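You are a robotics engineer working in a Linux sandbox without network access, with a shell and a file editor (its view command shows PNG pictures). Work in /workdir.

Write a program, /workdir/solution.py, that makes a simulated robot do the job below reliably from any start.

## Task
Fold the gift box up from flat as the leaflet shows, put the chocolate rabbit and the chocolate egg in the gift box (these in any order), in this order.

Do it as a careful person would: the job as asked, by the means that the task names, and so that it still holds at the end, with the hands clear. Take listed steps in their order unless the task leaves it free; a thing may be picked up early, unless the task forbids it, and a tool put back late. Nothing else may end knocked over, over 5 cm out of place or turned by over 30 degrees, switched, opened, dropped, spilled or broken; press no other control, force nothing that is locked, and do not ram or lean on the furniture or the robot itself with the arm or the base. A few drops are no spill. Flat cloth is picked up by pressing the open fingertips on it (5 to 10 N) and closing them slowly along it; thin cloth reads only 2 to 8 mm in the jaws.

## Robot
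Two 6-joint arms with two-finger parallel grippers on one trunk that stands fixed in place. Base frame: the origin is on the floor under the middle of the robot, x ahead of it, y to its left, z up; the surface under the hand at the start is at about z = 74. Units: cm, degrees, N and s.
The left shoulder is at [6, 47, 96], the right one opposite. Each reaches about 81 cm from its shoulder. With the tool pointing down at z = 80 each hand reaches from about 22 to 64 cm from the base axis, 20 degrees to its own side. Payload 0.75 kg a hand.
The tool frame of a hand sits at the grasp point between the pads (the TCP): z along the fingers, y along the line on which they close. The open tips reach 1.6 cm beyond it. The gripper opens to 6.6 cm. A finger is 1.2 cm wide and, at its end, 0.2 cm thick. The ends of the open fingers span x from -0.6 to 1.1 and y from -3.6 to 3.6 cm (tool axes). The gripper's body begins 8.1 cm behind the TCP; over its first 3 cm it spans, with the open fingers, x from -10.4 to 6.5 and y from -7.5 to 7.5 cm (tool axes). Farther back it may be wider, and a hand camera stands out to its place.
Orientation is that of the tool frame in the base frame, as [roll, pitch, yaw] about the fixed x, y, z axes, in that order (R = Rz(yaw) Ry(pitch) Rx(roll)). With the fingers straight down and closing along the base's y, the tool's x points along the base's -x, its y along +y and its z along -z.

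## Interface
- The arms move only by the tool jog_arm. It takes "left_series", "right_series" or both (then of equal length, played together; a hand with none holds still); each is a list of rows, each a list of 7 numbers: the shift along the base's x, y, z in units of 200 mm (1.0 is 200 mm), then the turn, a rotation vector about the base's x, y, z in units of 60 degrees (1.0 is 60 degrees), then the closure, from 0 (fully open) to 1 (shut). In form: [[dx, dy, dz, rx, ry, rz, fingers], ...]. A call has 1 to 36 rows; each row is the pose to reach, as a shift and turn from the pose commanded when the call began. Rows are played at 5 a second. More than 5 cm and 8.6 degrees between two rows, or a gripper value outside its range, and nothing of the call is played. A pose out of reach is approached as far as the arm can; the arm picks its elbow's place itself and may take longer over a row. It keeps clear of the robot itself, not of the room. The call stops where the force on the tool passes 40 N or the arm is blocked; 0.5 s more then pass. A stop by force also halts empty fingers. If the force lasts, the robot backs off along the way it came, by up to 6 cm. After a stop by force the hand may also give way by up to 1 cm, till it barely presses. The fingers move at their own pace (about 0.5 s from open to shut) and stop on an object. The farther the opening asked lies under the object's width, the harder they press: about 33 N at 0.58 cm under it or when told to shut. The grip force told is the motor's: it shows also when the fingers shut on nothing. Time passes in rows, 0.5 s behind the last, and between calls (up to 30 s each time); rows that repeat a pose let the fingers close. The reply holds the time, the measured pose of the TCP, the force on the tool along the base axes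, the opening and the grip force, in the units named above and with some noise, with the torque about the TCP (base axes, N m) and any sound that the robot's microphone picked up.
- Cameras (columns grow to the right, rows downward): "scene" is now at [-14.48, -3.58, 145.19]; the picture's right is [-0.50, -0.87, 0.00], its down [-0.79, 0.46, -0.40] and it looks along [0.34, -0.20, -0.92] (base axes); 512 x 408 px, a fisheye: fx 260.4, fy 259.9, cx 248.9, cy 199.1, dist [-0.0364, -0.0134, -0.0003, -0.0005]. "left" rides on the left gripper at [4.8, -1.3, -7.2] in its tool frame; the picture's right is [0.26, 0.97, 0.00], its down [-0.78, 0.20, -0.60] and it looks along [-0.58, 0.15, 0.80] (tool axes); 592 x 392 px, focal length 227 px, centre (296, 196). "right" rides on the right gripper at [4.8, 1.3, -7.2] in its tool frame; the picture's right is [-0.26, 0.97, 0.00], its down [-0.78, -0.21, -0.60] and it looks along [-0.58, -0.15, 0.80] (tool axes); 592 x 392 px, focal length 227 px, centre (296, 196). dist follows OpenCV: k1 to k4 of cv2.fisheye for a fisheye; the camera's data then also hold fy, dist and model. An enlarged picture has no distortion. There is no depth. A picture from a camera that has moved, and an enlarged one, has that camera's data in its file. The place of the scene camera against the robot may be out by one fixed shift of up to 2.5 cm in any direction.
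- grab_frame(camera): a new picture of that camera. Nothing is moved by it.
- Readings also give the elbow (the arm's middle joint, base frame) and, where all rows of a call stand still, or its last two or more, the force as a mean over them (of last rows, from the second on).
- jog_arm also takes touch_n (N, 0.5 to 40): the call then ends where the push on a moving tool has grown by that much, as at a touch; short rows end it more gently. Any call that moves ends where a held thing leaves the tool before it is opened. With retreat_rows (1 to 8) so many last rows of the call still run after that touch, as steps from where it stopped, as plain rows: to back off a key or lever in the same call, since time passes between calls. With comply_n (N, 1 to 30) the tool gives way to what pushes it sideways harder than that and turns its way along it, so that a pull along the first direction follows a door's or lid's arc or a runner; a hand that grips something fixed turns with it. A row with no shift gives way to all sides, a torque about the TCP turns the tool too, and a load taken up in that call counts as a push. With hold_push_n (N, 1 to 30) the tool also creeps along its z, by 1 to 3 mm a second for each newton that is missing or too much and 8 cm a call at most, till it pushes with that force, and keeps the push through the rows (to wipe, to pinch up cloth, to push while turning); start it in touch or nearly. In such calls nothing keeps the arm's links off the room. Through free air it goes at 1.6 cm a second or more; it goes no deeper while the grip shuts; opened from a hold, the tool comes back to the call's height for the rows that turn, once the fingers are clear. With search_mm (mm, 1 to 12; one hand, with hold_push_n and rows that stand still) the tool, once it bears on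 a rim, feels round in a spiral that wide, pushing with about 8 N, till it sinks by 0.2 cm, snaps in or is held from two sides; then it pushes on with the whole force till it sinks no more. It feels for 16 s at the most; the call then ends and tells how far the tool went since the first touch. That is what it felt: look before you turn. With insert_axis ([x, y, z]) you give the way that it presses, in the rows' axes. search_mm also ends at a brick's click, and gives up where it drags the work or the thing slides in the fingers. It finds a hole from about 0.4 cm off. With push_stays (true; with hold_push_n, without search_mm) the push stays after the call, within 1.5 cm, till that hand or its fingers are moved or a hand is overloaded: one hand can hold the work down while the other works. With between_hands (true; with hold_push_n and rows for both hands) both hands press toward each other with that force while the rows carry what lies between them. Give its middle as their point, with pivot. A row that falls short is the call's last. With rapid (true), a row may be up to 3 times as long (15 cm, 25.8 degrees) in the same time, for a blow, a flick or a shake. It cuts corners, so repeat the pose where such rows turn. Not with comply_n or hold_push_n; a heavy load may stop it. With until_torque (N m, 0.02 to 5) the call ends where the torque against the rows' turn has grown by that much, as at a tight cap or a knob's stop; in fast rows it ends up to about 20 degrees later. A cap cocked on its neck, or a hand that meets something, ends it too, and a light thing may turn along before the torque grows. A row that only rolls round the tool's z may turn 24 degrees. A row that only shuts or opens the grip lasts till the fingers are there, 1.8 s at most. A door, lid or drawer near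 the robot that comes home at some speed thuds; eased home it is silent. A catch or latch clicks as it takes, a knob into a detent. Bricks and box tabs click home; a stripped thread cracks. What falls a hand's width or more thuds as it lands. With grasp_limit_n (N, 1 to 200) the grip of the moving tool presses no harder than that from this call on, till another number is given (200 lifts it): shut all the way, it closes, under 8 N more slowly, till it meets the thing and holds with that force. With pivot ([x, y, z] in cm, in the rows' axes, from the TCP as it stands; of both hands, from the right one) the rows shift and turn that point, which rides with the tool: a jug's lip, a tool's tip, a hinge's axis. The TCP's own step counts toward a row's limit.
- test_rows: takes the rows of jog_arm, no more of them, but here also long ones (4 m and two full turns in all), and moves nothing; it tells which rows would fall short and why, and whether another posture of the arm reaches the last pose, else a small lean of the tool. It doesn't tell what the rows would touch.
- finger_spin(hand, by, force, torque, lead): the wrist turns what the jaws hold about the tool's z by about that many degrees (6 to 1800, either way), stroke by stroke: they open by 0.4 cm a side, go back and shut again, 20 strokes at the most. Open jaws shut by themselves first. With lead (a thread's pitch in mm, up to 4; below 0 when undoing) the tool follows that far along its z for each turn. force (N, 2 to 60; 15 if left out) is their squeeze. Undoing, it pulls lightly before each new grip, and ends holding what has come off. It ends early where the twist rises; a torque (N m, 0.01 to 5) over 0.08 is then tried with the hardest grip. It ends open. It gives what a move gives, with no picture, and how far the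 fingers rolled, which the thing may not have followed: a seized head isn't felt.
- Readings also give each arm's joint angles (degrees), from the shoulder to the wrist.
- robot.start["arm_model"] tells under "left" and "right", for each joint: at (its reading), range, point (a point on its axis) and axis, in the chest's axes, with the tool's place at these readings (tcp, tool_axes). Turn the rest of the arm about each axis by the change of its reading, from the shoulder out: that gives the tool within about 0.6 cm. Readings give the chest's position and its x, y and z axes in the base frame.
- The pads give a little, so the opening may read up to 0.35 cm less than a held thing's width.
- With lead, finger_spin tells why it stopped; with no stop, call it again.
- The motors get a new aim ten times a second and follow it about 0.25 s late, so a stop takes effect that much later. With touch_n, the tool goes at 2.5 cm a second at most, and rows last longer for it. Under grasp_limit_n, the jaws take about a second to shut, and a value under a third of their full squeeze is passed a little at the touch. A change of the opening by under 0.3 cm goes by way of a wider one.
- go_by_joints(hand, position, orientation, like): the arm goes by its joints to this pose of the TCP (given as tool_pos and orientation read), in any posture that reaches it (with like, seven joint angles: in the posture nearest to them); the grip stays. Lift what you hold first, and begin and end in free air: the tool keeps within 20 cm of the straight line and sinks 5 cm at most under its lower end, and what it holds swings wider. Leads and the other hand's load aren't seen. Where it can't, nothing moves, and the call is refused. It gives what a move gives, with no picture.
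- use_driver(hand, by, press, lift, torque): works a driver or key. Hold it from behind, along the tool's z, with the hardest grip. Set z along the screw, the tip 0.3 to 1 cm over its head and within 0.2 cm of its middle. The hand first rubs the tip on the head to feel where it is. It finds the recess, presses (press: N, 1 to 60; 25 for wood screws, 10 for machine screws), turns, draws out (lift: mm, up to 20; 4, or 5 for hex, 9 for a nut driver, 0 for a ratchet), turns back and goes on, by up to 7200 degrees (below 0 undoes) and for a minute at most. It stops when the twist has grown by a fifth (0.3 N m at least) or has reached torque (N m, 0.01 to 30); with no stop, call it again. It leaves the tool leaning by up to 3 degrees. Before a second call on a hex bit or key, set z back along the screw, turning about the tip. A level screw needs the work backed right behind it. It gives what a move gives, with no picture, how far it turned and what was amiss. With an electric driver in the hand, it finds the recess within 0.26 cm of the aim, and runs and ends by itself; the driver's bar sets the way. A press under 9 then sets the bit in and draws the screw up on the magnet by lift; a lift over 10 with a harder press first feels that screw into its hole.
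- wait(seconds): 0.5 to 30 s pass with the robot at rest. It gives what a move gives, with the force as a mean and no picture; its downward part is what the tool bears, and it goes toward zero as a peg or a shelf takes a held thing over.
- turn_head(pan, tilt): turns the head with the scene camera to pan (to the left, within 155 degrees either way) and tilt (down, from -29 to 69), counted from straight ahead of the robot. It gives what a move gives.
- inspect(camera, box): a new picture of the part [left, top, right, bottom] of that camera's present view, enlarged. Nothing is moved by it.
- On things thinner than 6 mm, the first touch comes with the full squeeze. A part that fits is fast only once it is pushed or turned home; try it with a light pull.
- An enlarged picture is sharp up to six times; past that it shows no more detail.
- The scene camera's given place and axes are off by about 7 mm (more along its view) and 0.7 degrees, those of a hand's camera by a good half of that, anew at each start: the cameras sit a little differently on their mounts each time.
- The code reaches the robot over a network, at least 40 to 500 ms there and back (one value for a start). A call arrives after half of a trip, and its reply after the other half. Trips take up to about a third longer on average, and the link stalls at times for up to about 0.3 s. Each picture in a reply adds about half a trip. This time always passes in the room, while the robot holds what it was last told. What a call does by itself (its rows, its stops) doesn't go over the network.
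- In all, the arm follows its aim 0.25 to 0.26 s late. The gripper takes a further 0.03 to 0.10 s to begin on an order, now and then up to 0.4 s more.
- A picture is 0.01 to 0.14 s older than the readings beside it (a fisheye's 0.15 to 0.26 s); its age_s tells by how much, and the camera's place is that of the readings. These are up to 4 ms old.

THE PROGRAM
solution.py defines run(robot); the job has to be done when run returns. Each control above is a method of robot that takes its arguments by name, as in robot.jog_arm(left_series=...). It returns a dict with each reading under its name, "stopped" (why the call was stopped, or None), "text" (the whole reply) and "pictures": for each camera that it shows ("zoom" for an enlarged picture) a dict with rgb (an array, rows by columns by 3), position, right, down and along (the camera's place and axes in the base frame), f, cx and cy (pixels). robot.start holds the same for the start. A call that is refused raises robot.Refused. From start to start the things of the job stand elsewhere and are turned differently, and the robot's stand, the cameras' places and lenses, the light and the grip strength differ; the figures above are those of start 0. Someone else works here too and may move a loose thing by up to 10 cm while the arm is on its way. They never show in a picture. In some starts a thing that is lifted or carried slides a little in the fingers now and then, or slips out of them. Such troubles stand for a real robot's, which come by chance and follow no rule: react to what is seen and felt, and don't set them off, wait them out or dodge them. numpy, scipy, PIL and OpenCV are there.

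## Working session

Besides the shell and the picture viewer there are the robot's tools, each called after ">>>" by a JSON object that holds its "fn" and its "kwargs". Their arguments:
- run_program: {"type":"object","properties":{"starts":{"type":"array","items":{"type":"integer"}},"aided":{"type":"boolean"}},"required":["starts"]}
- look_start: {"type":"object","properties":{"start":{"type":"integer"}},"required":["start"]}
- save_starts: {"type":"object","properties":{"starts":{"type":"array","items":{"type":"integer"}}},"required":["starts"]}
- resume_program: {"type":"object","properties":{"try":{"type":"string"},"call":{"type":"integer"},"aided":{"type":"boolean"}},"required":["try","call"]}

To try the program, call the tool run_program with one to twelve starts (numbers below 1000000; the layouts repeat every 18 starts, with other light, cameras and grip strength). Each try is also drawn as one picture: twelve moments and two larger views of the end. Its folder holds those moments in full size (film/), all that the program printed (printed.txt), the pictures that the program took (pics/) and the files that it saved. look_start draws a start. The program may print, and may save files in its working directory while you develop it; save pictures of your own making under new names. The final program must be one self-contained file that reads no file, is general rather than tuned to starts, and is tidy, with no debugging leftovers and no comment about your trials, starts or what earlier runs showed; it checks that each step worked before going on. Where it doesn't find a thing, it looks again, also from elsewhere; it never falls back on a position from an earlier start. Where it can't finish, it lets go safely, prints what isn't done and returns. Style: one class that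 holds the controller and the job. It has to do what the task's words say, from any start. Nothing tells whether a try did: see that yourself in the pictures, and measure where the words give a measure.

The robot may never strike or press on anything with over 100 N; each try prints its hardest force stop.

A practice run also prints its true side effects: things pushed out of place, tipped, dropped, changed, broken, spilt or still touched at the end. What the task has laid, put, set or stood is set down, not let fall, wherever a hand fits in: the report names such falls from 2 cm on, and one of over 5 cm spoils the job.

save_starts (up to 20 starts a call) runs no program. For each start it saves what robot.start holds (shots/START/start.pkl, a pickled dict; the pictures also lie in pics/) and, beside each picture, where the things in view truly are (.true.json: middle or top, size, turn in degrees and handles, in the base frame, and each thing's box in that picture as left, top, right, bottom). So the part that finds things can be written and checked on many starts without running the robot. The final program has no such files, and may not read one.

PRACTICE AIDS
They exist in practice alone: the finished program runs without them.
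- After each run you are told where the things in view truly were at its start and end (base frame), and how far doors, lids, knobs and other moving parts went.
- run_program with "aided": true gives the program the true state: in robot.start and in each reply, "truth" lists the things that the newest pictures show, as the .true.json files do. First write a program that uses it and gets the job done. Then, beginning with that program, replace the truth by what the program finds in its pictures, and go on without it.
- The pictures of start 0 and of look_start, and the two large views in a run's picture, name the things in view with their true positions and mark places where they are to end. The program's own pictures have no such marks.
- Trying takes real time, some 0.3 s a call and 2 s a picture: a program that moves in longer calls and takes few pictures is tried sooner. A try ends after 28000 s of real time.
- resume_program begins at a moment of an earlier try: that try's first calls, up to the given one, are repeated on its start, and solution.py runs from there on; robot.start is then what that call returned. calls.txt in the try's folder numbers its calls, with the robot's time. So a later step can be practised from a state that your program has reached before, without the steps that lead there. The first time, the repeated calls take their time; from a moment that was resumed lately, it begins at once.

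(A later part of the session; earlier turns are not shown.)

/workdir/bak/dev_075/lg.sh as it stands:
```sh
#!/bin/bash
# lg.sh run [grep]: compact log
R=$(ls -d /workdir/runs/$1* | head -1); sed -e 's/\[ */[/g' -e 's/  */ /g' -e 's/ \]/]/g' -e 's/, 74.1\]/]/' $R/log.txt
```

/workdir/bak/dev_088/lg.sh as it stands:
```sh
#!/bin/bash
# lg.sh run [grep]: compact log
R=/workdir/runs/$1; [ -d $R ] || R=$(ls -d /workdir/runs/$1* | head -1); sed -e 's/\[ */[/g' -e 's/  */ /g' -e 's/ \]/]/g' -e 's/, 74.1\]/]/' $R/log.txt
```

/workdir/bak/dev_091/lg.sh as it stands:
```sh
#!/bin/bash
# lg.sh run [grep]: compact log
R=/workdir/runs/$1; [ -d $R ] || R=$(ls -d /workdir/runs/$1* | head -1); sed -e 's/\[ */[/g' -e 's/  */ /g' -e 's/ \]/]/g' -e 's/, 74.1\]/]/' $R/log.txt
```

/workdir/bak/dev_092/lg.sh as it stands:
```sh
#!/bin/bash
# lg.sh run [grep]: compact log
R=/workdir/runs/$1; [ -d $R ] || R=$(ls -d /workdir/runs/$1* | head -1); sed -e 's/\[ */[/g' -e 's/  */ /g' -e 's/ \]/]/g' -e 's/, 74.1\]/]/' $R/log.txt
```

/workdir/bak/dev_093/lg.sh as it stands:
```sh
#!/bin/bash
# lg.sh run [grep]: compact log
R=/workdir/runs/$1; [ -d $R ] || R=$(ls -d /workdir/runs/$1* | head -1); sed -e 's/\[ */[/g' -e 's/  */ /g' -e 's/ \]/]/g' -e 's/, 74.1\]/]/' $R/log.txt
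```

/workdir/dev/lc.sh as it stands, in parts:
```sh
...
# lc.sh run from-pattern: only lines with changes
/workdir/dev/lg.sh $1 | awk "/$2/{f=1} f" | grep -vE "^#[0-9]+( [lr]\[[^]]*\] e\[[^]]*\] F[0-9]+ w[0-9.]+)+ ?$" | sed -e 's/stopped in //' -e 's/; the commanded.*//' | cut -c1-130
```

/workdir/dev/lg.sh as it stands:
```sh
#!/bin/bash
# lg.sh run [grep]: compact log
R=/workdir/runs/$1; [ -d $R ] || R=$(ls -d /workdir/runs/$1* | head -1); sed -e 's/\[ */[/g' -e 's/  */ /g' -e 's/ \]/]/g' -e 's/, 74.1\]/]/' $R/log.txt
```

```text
truly, at the start (base frame, cm): gift box middle [30.4, -0.4, 74.1], turned -113.0 degrees; chocolate rabbit middle [38.9, 23.1, 77.9], turned -56.0 degrees; gift box inside top [30.8, -0.5, 74.3], turned -113.0 degrees; chocolate egg middle [47.8, -29.1, 75.5], turned 99.0 degrees; gift box right back ear middle [33.6, -14.4, 74.1], turned to 0.0 degrees (shut 90.0, open 0.0); gift box right outer wall middle [25.8, -11.2, 74.1], turned to 0.0 degrees (shut 90.0, open 0.0); gift box right wall top middle [24.8, -13.7, 74.1], turned to 0.0 degrees (shut 90.0, open 0.0); gift box right inner wall middle [23.7, -16.2, 74.1], turned to 0.0 degrees (shut 90.0, open 0.0); gift box left front ear middle [27.2, 13.7, 74.1], turned to 0.0 degrees (shut 90.0, open 0.0); gift box back wall middle [38.3, -3.7, 74.1], turned to 0.0 degrees (shut 90.0, open 0.0); gift box front wall middle [22.5, 3.0, 74.1], turned to 0.0 degrees (shut 90.0, open 0.0); gift box left outer wall middle [35.0, 10.5, 74.1], turned to 0.0 degrees (shut 90.0, open 0.0); gift box left wall top middle [36.1, 13.0, 74.1], turned to 0.0 degrees (shut 90.0, open 0.0); gift box left inner wall middle [37.1, 15.5, 74.1], turned to 0.0 degrees (shut 90.0, open 0.0); gift box right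 front ear middle [18.1, -7.8, 74.1], turned to 0.0 degrees (shut 90.0, open 0.0); gift box left back ear middle [42.7, 7.1, 74.1], turned to 0.0 degrees (shut 90.0, open 0.0)
truly, at the end (base frame, cm): gift box middle [36.2, 1.7, 74.1], turned -89.0 degrees; chocolate rabbit middle [35.4, 5.7, 78.2], turned -1.0 degrees; gift box inside top [36.6, 1.7, 74.3], turned -89.0 degrees; chocolate egg middle [36.1, -2.5, 75.8], turned 91.0 degrees; gift box left wall top middle [36.1, 10.7, 79.0], turned to 83.3 degrees (shut 90.0, open 0.0); gift box left outer wall middle [36.1, 11.1, 76.6], turned to 89.4 degrees (shut 90.0, open 0.0); gift box left front ear middle [32.5, 10.7, 76.6], turned to 89.5 degrees (shut 90.0, open 0.0); gift box left inner wall middle [36.1, 10.4, 76.7], turned to 95.8 degrees (shut 90.0, open 0.0); gift box right wall top middle [36.3, -7.3, 79.0], turned to 82.6 degrees (shut 90.0, open 0.0); gift box right outer wall middle [36.3, -7.6, 76.6], turned to 89.4 degrees (shut 90.0, open 0.0); gift box right front ear middle [32.7, -7.3, 76.6], turned to 89.5 degrees (shut 90.0, open 0.0); gift box right inner wall middle [36.3, -6.9, 76.7], turned to 96.5 degrees (shut 90.0, open 0.0); gift box front wall middle [29.9, 1.6, 76.6], turned to 86.3 degrees (shut 90.0, open 0.0)
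truly, parts that move: gift box right back ear turns from 90 (shut) to 0 (open) degrees: 0 at the start, -22.3 to 165.9 on the way, 89.5 at the end; gift box right outer wall turns from 90 (shut) to 0 (open) degrees: 0 at the start, -0.1 to 90.8 on the way, 89.4 at the end; gift box right wall top turns from 90 (shut) to 0 (open) degrees: 0 at the start, 0 to 155.4 on the way, 82.6 at the end; gift box right inner wall turns from 90 (shut) to 0 (open) degrees: 0 at the start, -0.1 to 110.2 on the way, 96.5 at the end; gift box left front ear turns from 90 (shut) to 0 (open) degrees: 0 at the start, -26.5 to 161.6 on the way, 89.5 at the end; gift box back wall turns from 90 (shut) to 0 (open) degrees: 0 at the start, 0 to 144.1 on the way, 86.3 at the end; gift box front wall turns from 90 (shut) to 0 (open) degrees: 0 at the start, 0 to 145.6 on the way, 86.3 at the end; gift box left outer wall turns from 90 (shut) to 0 (open) degrees: 0 at the start, -0.2 to 90.7 on the way, 89.4 at the end
Done: the box is folded and latched, and both chocolates are in it.

start 112: the program ran to its end; ended at 1440 s after 660 calls; force stops 0; side effects: none; picture: runs/096_start112/film.png
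truly, at the start (base frame, cm): gift box middle [32.4, -12.6, 74.1], turned -84.0 degrees; chocolate rabbit middle [29.6, 19.2, 77.9], turned 104.0 degrees; gift box inside top [32.8, -12.6, 74.3], turned -84.0 degrees; chocolate egg middle [32.8, -35.3, 75.5], turned -23.0 degrees; gift box left inner wall middle [30.5, 4.4, 74.1], turned to 0.0 degrees (shut 90.0, open 0.0); gift box left wall top middle [30.8, 1.8, 74.1], turned to 0.0 degrees (shut 90.0, open 0.0); gift box left back ear middle [39.5, -0.1, 74.1], turned to 0.0 degrees (shut 90.0, open 0.0); gift box left outer wall middle [31.1, -0.9, 74.1], turned to 0.0 degrees (shut 90.0, open 0.0); leaflet middle [57.3, -1.2, 87.3], turned -92.0 degrees; gift box left front ear middle [22.7, -1.9, 74.1], turned to 0.0 degrees (shut 90.0, open 0.0); gift box back wall middle [40.9, -11.7, 74.1], turned to -0.0 degrees (shut 90.0, open 0.0); gift box right inner wall middle [34.3, -29.7, 74.1], turned to 0.0 degrees (shut 90.0, open 0.0); gift box right wall top middle [34.0, -27.0, 74.1], turned to 0.0 degrees (shut 90.0, open 0.0); gift box front wall middle [23.9, -13.6, 74.1], turned to 0.0 degrees (shut 90.0, open 0.0); gift box right outer wall middle [33.7, -24.3, 74.1], turned to 0.0 degrees (shut 90.0, open 0.0); gift box right back ear middle [42.1, -23.3, 74.1], turned to 0.0 degrees (shut 90.0, open 0.0)
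truly, at the end (base frame, cm): gift box middle [35.9, 0.5, 74.1], turned -90.0 degrees; chocolate rabbit middle [36.2, 5.3, 78.2], turned 176.0 degrees; gift box inside top [36.3, 0.5, 74.3], turned -90.0 degrees; chocolate egg middle [36.2, -4.5, 75.8], turned -85.0 degrees; gift box left wall top middle [35.9, 9.5, 79.0], turned to 83.0 degrees (shut 90.0, open 0.0); gift box right wall top middle [35.9, -8.6, 79.0], turned to 84.3 degrees (shut 90.0, open 0.0); gift box left outer wall middle [35.9, 9.8, 76.6], turned to 89.4 degrees (shut 90.0, open 0.0); gift box left front ear middle [32.3, 9.5, 76.6], turned to 89.5 degrees (shut 90.0, open 0.0); gift box left inner wall middle [35.9, 9.1, 76.7], turned to 96.1 degrees (shut 90.0, open 0.0); gift box right outer wall middle [35.9, -8.9, 76.6], turned to 89.4 degrees (shut 90.0, open 0.0); gift box right front ear middle [32.3, -8.5, 76.6], turned to 89.5 degrees (shut 90.0, open 0.0); gift box right inner wall middle [35.9, -8.2, 76.7], turned to 94.8 degrees (shut 90.0, open 0.0)
truly, parts that move: gift box left inner wall turns from 90 (shut) to 0 (open) degrees: 0 at the start, -0.8 to 108.1 on the way, 96.1 at the end; gift box left wall top turns from 90 (shut) to 0 (open) degrees: 0 at the start, 0 to 153.6 on the way, 83 at the end; gift box left back ear turns from 90 (shut) to 0 (open) degrees: 0 at the start, -34.8 to 164.8 on the way, 89.5 at the end; gift box left outer wall turns from 90 (shut) to 0 (open) degrees: 0 at the start, -0.1 to 90.5 on the way, 89.4 at the end; gift box left front ear turns from 90 (shut) to 0 (open) degrees: 0 at the start, -23.4 to 160.4 on the way, 89.5 at the end; gift box back wall turns from 90 (shut) to 0 (open) degrees: -0 at the start, -0 to 148.2 on the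 way, 86.8 at the end; gift box right inner wall turns from 90 (shut) to 0 (open) degrees: 0 at the start, 0 to 109.1 on the way, 94.8 at the end; gift box right wall top turns from 90 (shut) to 0 (open) degrees: 0 at the start, 0 to 150.6 on the way, 84.3 at the end
trying again: stopped in row 3 (right hand): the held thing left the tool; the commanded pose is now the measured one
trying again: stopped in row 3 (right hand): the held thing left the tool; the commanded pose is now the measured one
trying again: stopped in row 3 (right hand): the held thing left the tool; the commanded pose is now the measured one
trying again: stopped in row 3 (right hand): the held thing left the tool; the commanded pose is now the measured one
Done: the box is folded and latched, and both chocolates are in it.

start 116: the program ran to its end; ended at 2933 s after 1453 calls; force stops 12, the hardest at 40 N; side effects: none; picture: runs/096_start116/film.png
truly, at the start (base frame, cm): gift box middle [36.4, -4.1, 74.1], turned 53.0 degrees; chocolate rabbit middle [59.9, 17.3, 77.9], turned -30.0 degrees; gift box inside top [36.1, -3.9, 74.3], turned 53.0 degrees; chocolate egg middle [49.3, -38.0, 75.5], turned -99.0 degrees; boxwood ball middle [39.5, 83.0, 78.6], turned -90.0 degrees; boxwood ball middle [44.7, 83.0, 78.6], turned -90.0 degrees; wooden egg middle [30.3, 80.0, 76.4], turned -90.0 degrees; boxwood ball middle [49.9, 83.0, 78.6], turned -90.0 degrees; wooden carrot middle [39.5, 89.0, 78.5], turned -90.0 degrees; wooden egg middle [30.3, 87.0, 76.4], turned -90.0 degrees; wooden carrot middle [44.7, 89.0, 78.5], turned -90.0 degrees; boxwood ball middle [55.1, 83.0, 78.6], turned -90.0 degrees; gift box left front ear middle [36.1, -18.5, 74.1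], turned to 0.0 degrees (shut 90.0, open 0.0); pick block middle [47.3, 86.0, 75.3], turned -90.0 degrees; gift box front wall middle [43.2, -9.3, 74.1], turned to 0.0 degrees (shut 90.0, open 0.0); gift box left inner wall middle [26.1, -17.8, 74.1], turned to 0.0 degrees (shut 90.0, open 0.0)
truly, at the end (base frame, cm): gift box middle [36.0, 0.2, 74.1], turned 89.0 degrees; chocolate rabbit middle [36.6, 5.3, 78.2], turned -2.0 degrees; gift box inside top [35.6, 0.2, 74.3], turned 89.0 degrees; chocolate egg middle [35.9, -3.8, 75.8], turned -89.0 degrees; gift box right wall top middle [36.2, 9.2, 79.0], turned to 85.8 degrees (shut 90.0, open 0.0); gift box left wall top middle [35.8, -8.8, 79.0], turned to 84.6 degrees (shut 90.0, open 0.0); gift box right outer wall middle [36.2, 9.5, 76.6], turned to 89.4 degrees (shut 90.0, open 0.0); gift box right back ear middle [32.7, 9.3, 76.6], turned to 89.5 degrees (shut 90.0, open 0.0); gift box left outer wall middle [35.8, -9.2, 76.6], turned to 89.4 degrees (shut 90.0, open 0.0); gift box right inner wall middle [36.2, 8.8, 76.6], turned to 93.3 degrees (shut 90.0, open 0.0); gift box left inner wall middle [35.8, -8.5, 76.7], turned to 94.5 degrees (shut 90.0, open 0.0)
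truly, parts that move: gift box left front ear turns from 90 (shut) to 0 (open) degrees: 0 at the start, -33.5 to 164 on the way, 89.5 at the end; gift box front wall turns from 90 (shut) to 0 (open) degrees: 0 at the start, 0 to 147.9 on the way, 87 at the end; gift box left inner wall turns from 90 (shut) to 0 (open) degrees: 0 at the start, -0.1 to 109.4 on the way, 94.5 at the end; gift box left wall top turns from 90 (shut) to 0 (open) degrees: 0 at the start, 0 to 149.7 on the way, 84.6 at the end; gift box left outer wall turns from 90 (shut) to 0 (open) degrees: 0 at the start, -0.1 to 90.5 on the way, 89.4 at the end; gift box right back ear turns from 90 (shut) to 0 (open) degrees: 0 at the start, -30.8 to 161.7 on the way, 89.5 at the end; gift box right inner wall turns from 90 (shut) to 0 (open) degrees: 0 at the start, 0 to 109.3 on the way, 93.3 at the end; gift box left back ear turns from 90 (shut) to 0 (open) degrees: 0 at the start, -30.8 to 163 on the way, 89.5 at the end
far along as the tool got
trying again: stopped in row 3 (left hand): the force on the tool changed by as much as was asked; the commanded pose now lies on the row's line, as far along as the tool got
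trying again: stopped in row 1 (left hand): the force on the tool changed by as much as was asked; the commanded pose now lies on the row's line, as far along as the tool got
backing off: a hand fell short of its pose
backing off: a hand fell short of its pose
trying again: stopped in row 1 (left hand): the force on the tool changed by as much as was asked; the commanded pose now lies on the row's line, as far along as the tool got
backing off: stopped in row 3 (left hand): the force on the tool passed its limit at 40 N (the readings are from after the stop); the commanded pose is now the measured one
trying again: it did not work in 4 tries
Could not raise the long walls: it did not work in 5 tries.
trying again: stopped in row 1 (left hand): the force on the tool changed by as much as was asked; the commanded pose now lies on the row's line, as far along as the tool got
backing off: a hand fell short of its pose
backing off: a hand fell short of its pose
trying again: stopped in row 1 (left hand): the force on the tool changed by as much as was asked; the commanded pose now lies on the row's line, as far along as the tool got
backing off: stopped in row 5 (left hand): the force on the tool passed its limit at 40 N (the readings are from after the stop); the commanded pose is now the measured one
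trying again: stopped in row 2 (left hand): the force on the tool changed by as much as was asked; the commanded pose now lies on the row's line, as far along as the tool got
trying again: stopped in row 1 (left hand): the force on the tool changed by as much as was asked; the commanded pose now lies on the row's line, as far along as the tool got
backing off: stopped in row 3 (left hand): the force on the tool passed its limit at 40 N (the readings are from after the stop); the commanded pose is now the measured one
trying again: it did not work in 4 tries
trying again: stopped in row 1 (left hand): the force on the tool changed by as much as was asked; the commanded pose now lies on the row's line, as far along as the tool got
backing off: stopped in row 3 (left hand): the force on the tool passed its limit at 40 N (the readings are from after the stop); the commanded pose is now the measured one
Done: the box is folded and latched, and both chocolates are in it.

start 111: the program ran to its end; ended at 979 s after 558 calls; force stops 0; side effects: none; picture: runs/096_start111/film.png
truly, at the start (base frame, cm): gift box middle [45.9, 3.8, 74.1], turned -70.0 degrees; chocolate rabbit middle [54.0, 38.2, 77.9], turned -67.0 degrees; gift box inside top [46.2, 3.9, 74.3], turned -70.0 degrees; chocolate egg middle [36.2, -21.5, 75.5], turned -137.0 degrees; gift box right front ear middle [42.0, -10.1, 74.1], turned to 0.0 degrees (shut 90.0, open 0.0); gift box front wall middle [37.8, 0.8, 74.1], turned to 0.0 degrees (shut 90.0, open 0.0); gift box right outer wall middle [49.9, -7.2, 74.1], turned to 0.0 degrees (shut 90.0, open 0.0); gift box right wall top middle [50.9, -9.8, 74.1], turned to 0.0 degrees (shut 90.0, open 0.0); gift box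 right inner wall middle [51.8, -12.3, 74.1], turned to 0.0 degrees (shut 90.0, open 0.0); gift box left inner wall middle [39.9, 19.9, 74.1], turned to 0.0 degrees (shut 90.0, open 0.0); gift box left front ear middle [33.9, 11.9, 74.1], turned to 0.0 degrees (shut 90.0, open 0.0); gift box left wall top middle [40.9, 17.4, 74.1], turned to 0.0 degrees (shut 90.0, open 0.0); gift box left outer wall middle [41.8, 14.8, 74.1], turned to 0.0 degrees (shut 90.0, open 0.0); gift box right back ear middle [57.8, -4.2, 74.1], turned to 0.0 degrees (shut 90.0, open 0.0); gift box back wall middle [53.9, 6.8, 74.1], turned to 0.0 degrees (shut 90.0, open 0.0); gift box left back ear middle [49.7, 17.7, 74.1], turned to 0.0 degrees (shut 90.0, open 0.0)
truly, at the end (base frame, cm): gift box middle [36.5, 1.4, 74.1], turned -88.0 degrees; chocolate rabbit middle [35.8, 5.4, 78.2], turned 4.0 degrees; gift box inside top [36.9, 1.4, 74.3], turned -88.0 degrees; chocolate egg middle [37.2, -2.5, 75.8], turned -87.0 degrees; gift box left wall top middle [36.2, 10.4, 79.0], turned to 83.9 degrees (shut 90.0, open 0.0); gift box left outer wall middle [36.2, 10.7, 76.6], turned to 89.4 degrees (shut 90.0, open 0.0); gift box left front ear middle [32.6, 10.3, 76.6], turned to 89.5 degrees (shut 90.0, open 0.0); gift box left inner wall middle [36.2, 10.0, 76.7], turned to 95.1 degrees (shut 90.0, open 0.0); gift box right wall top middle [36.8, -7.6, 79.0], turned to 83.6 degrees (shut 90.0, open 0.0); gift box right outer wall middle [36.8, -8.0, 76.6], turned to 89.4 degrees (shut 90.0, open 0.0); gift box right front ear middle [33.2, -7.7, 76.6], turned to 89.5 degrees (shut 90.0, open 0.0); gift box right inner wall middle [36.8, -7.2, 76.7], turned to 95.5 degrees (shut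 90.0, open 0.0)
truly, parts that move: gift box right front ear turns from 90 (shut) to 0 (open) degrees: 0 at the start, -26.7 to 161.7 on the way, 89.5 at the end; gift box front wall turns from 90 (shut) to 0 (open) degrees: 0 at the start, 0 to 145.7 on the way, 86.6 at the end; gift box right outer wall turns from 90 (shut) to 0 (open) degrees: 0 at the start, 0 to 91.1 on the way, 89.4 at the end; gift box right wall top turns from 90 (shut) to 0 (open) degrees: 0 at the start, 0 to 153.9 on the way, 83.6 at the end; gift box right inner wall turns from 90 (shut) to 0 (open) degrees: 0 at the start, -0.2 to 110.5 on the way, 95.5 at the end; gift box left inner wall turns from 90 (shut) to 0 (open) degrees: 0 at the start, -2.4 to 109 on the way, 95.1 at the end; gift box left front ear turns from 90 (shut) to 0 (open) degrees: 0 at the start, -26.7 to 162.6 on the way, 89.5 at the end; gift box left wall top turns from 90 (shut) to 0 (open) degrees: 0 at the start, 0 to 154.1 on the way, 83.9 at the end
Done: the box is folded and latched, and both chocolates are in it.

start 113: the program ran to its end; ended at 1221 s after 577 calls; force stops 0; side effects: none; picture: runs/096_start113/film.png
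truly, at the start (base frame, cm): gift box middle [41.2, -9.0, 74.1], turned 87.0 degrees; chocolate rabbit middle [46.2, 23.3, 77.9], turned 114.0 degrees; gift box inside top [40.8, -8.9, 74.3], turned 87.0 degrees; chocolate egg middle [31.0, -27.6, 75.5], turned 93.0 degrees; gift box left back ear middle [32.1, -20.2, 74.1], turned to 0.0 degrees (shut 90.0, open 0.0); gift box left wall top middle [40.4, -23.4, 74.1], turned to 0.0 degrees (shut 90.0, open 0.0); gift box left outer wall middle [40.5, -20.7, 74.1], turned to 0.0 degrees (shut 90.0, open 0.0); gift box left inner wall middle [40.2, -26.1, 74.1], turned to 0.0 degrees (shut 90.0, open 0.0); gift box left front ear middle [48.9, -21.1, 74.1], turned to 0.0 degrees (shut 90.0, open 0.0); gift box back wall middle [32.6, -8.5, 74.1], turned to 0.0 degrees (shut 90.0, open 0.0); gift box right back ear middle [33.4, 3.2, 74.1], turned to 0.0 degrees (shut 90.0, open 0.0); gift box front wall middle [49.7, -9.4, 74.1], turned to 0.0 degrees (shut 90.0, open 0.0); gift box right inner wall middle [42.1, 8.2, 74.1], turned to 0.0 degrees (shut 90.0, open 0.0); gift box right wall top middle [41.9, 5.5, 74.1], turned to 0.0 degrees (shut 90.0, open 0.0); gift box right outer wall middle [41.8, 2.8, 74.1], turned to 0.0 degrees (shut 90.0, open 0.0); gift box right front ear middle [50.2, 2.3, 74.1], turned to 0.0 degrees (shut 90.0, open 0.0)
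truly, at the end (base frame, cm): gift box middle [36.4, 1.5, 74.1], turned 92.0 degrees; chocolate rabbit middle [35.7, 5.3, 78.2], turned -172.0 degrees; gift box inside top [36.0, 1.5, 74.3], turned 92.0 degrees; chocolate egg middle [36.8, -3.2, 75.8], turned 92.0 degrees; gift box right wall top middle [36.2, 10.5, 79.0], turned to 88.4 degrees (shut 90.0, open 0.0); gift box right outer wall middle [36.2, 10.8, 76.6], turned to 89.4 degrees (shut 90.0, open 0.0); gift box right inner wall middle [36.2, 10.1, 76.6], turned to 90.7 degrees (shut 90.0, open 0.0); gift box left wall top middle [36.7, -7.5, 79.0], turned to 82.7 degrees (shut 90.0, open 0.0); gift box left outer wall middle [36.7, -7.9, 76.6], turned to 89.4 degrees (shut 90.0, open 0.0); gift box left back ear middle [33.1, -7.6, 76.6], turned to 89.5 degrees (shut 90.0, open 0.0); gift box left inner wall middle [36.7, -7.2, 76.7], turned to 96.3 degrees (shut 90.0, open 0.0)
truly, parts that move: gift box left back ear turns from 90 (shut) to 0 (open) degrees: 0 at the start, -30.5 to 160.8 on the way, 89.5 at the end; gift box left wall top turns from 90 (shut) to 0 (open) degrees: 0 at the start, 0 to 151 on the way, 82.7 at the end; gift box left outer wall turns from 90 (shut) to 0 (open) degrees: 0 at the start, -0.1 to 90.5 on the way, 89.4 at the end; gift box left inner wall turns from 90 (shut) to 0 (open) degrees: 0 at the start, 0 to 109.1 on the way, 96.3 at the end; gift box left front ear turns from 90 (shut) to 0 (open) degrees: 0 at the start, -16.6 to 165 on the way, 89.5 at the end; gift box back wall turns from 90 (shut) to 0 (open) degrees: 0 at the start, 0 to 147.2 on the way, 87.2 at the end; gift box right back ear turns from 90 (shut) to 0 (open) degrees: 0 at the start,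 -30.5 to 158 on the way, 89.5 at the end; gift box front wall turns from 90 (shut) to 0 (open) degrees: 0 at the start, 0 to 142.1 on the way, 86.5 at the end
Done: the box is folded and latched, and both chocolates are in it.

start 115: the program ran to its end; ended at 1066 s after 558 calls; force stops 0; side effects: none; picture: runs/096_start115/film.png
truly, at the start (base frame, cm): gift box middle [37.8, 1.4, 74.1], turned -105.0 degrees; chocolate rabbit middle [35.1, 25.2, 77.9], turned 94.0 degrees; gift box inside top [38.2, 1.3, 74.3], turned -105.0 degrees; chocolate egg middle [36.0, -30.3, 75.5], turned -23.0 degrees; gift box right outer wall middle [34.7, -9.9, 74.1], turned to 0.0 degrees (shut 90.0, open 0.0); gift box right wall top middle [34.0, -12.5, 74.1], turned to 0.0 degrees (shut 90.0, open 0.0); gift box right inner wall middle [33.3, -15.1, 74.1], turned to 0.0 degrees (shut 90.0, open 0.0); gift box right front ear middle [26.6, -7.6, 74.1], turned to 0.0 degrees (shut 90.0, open 0.0); gift box right back ear middle [42.8, -12.1, 74.1], turned to 0.0 degrees (shut 90.0, open 0.0); gift box left front ear middle [32.8, 14.9, 74.1], turned to 0.0 degrees (shut 90.0, open 0.0); gift box left outer wall middle [40.9, 12.8, 74.1], turned to 0.0 degrees (shut 90.0, open 0.0); gift box left wall top middle [41.7, 15.4, 74.1], turned to 0.0 degrees (shut 90.0, open 0.0); gift box front wall middle [29.6, 3.7, 74.1], turned to 0.0 degrees (shut 90.0, open 0.0); gift box left inner wall middle [42.4, 18.0, 74.1], turned to 0.0 degrees (shut 90.0, open 0.0); gift box back wall middle [46.1, -0.8, 74.1], turned to -0.0 degrees (shut 90.0, open 0.0); gift box left back ear middle [49.0, 10.5, 74.1], turned to 0.0 degrees (shut 90.0, open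 0.0)
truly, at the end (base frame, cm): gift box middle [35.9, 0.9, 74.1], turned -90.0 degrees; chocolate rabbit middle [36.2, 5.7, 78.2], turned 174.0 degrees; gift box inside top [36.3, 0.9, 74.3], turned -90.0 degrees; chocolate egg middle [36.2, -3.8, 75.8], turned -87.0 degrees; gift box left wall top middle [35.9, 9.9, 79.0], turned to 82.9 degrees (shut 90.0, open 0.0); gift box left outer wall middle [35.9, 10.3, 76.6], turned to 89.4 degrees (shut 90.0, open 0.0); gift box right wall top middle [35.9, -8.1, 79.0], turned to 84.1 degrees (shut 90.0, open 0.0); gift box left front ear middle [32.3, 9.9, 76.6], turned to 89.5 degrees (shut 90.0, open 0.0); gift box left inner wall middle [35.9, 9.6, 76.7], turned to 96.1 degrees (shut 90.0, open 0.0); gift box right outer wall middle [35.9, -8.4, 76.6], turned to 89.4 degrees (shut 90.0, open 0.0); gift box right front ear middle [32.3, -8.1, 76.6], turned to 89.5 degrees (shut 90.0, open 0.0); gift box right inner wall middle [35.9, -7.7, 76.7], turned to 95.0 degrees (shut 90.0, open 0.0)
truly, parts that move: gift box right outer wall turns from 90 (shut) to 0 (open) degrees: 0 at the start, -0.4 to 90.5 on the way, 89.4 at the end; gift box right wall top turns from 90 (shut) to 0 (open) degrees: 0 at the start, 0 to 155.4 on the way, 84.1 at the end; gift box right inner wall turns from 90 (shut) to 0 (open) degrees: 0 at the start, -0.7 to 107.6 on the way, 95 at the end; gift box right front ear turns from 90 (shut) to 0 (open) degrees: 0 at the start, -13.4 to 161.1 on the way, 89.5 at the end; gift box right back ear turns from 90 (shut) to 0 (open) degrees: 0 at the start, -65.9 to 166.1 on the way, 89.5 at the end; gift box left front ear turns from 90 (shut) to 0 (open) degrees: 0 at the start, -13.4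 to 161.1 on the way, 89.5 at the end; gift box left outer wall turns from 90 (shut) to 0 (open) degrees: 0 at the start, -0.1 to 91 on the way, 89.4 at the end; gift box left wall top turns from 90 (shut) to 0 (open) degrees: 0 at the start, 0 to 154.3 on the way, 82.9 at the end
Done: the box is folded and latched, and both chocolates are in it.
```

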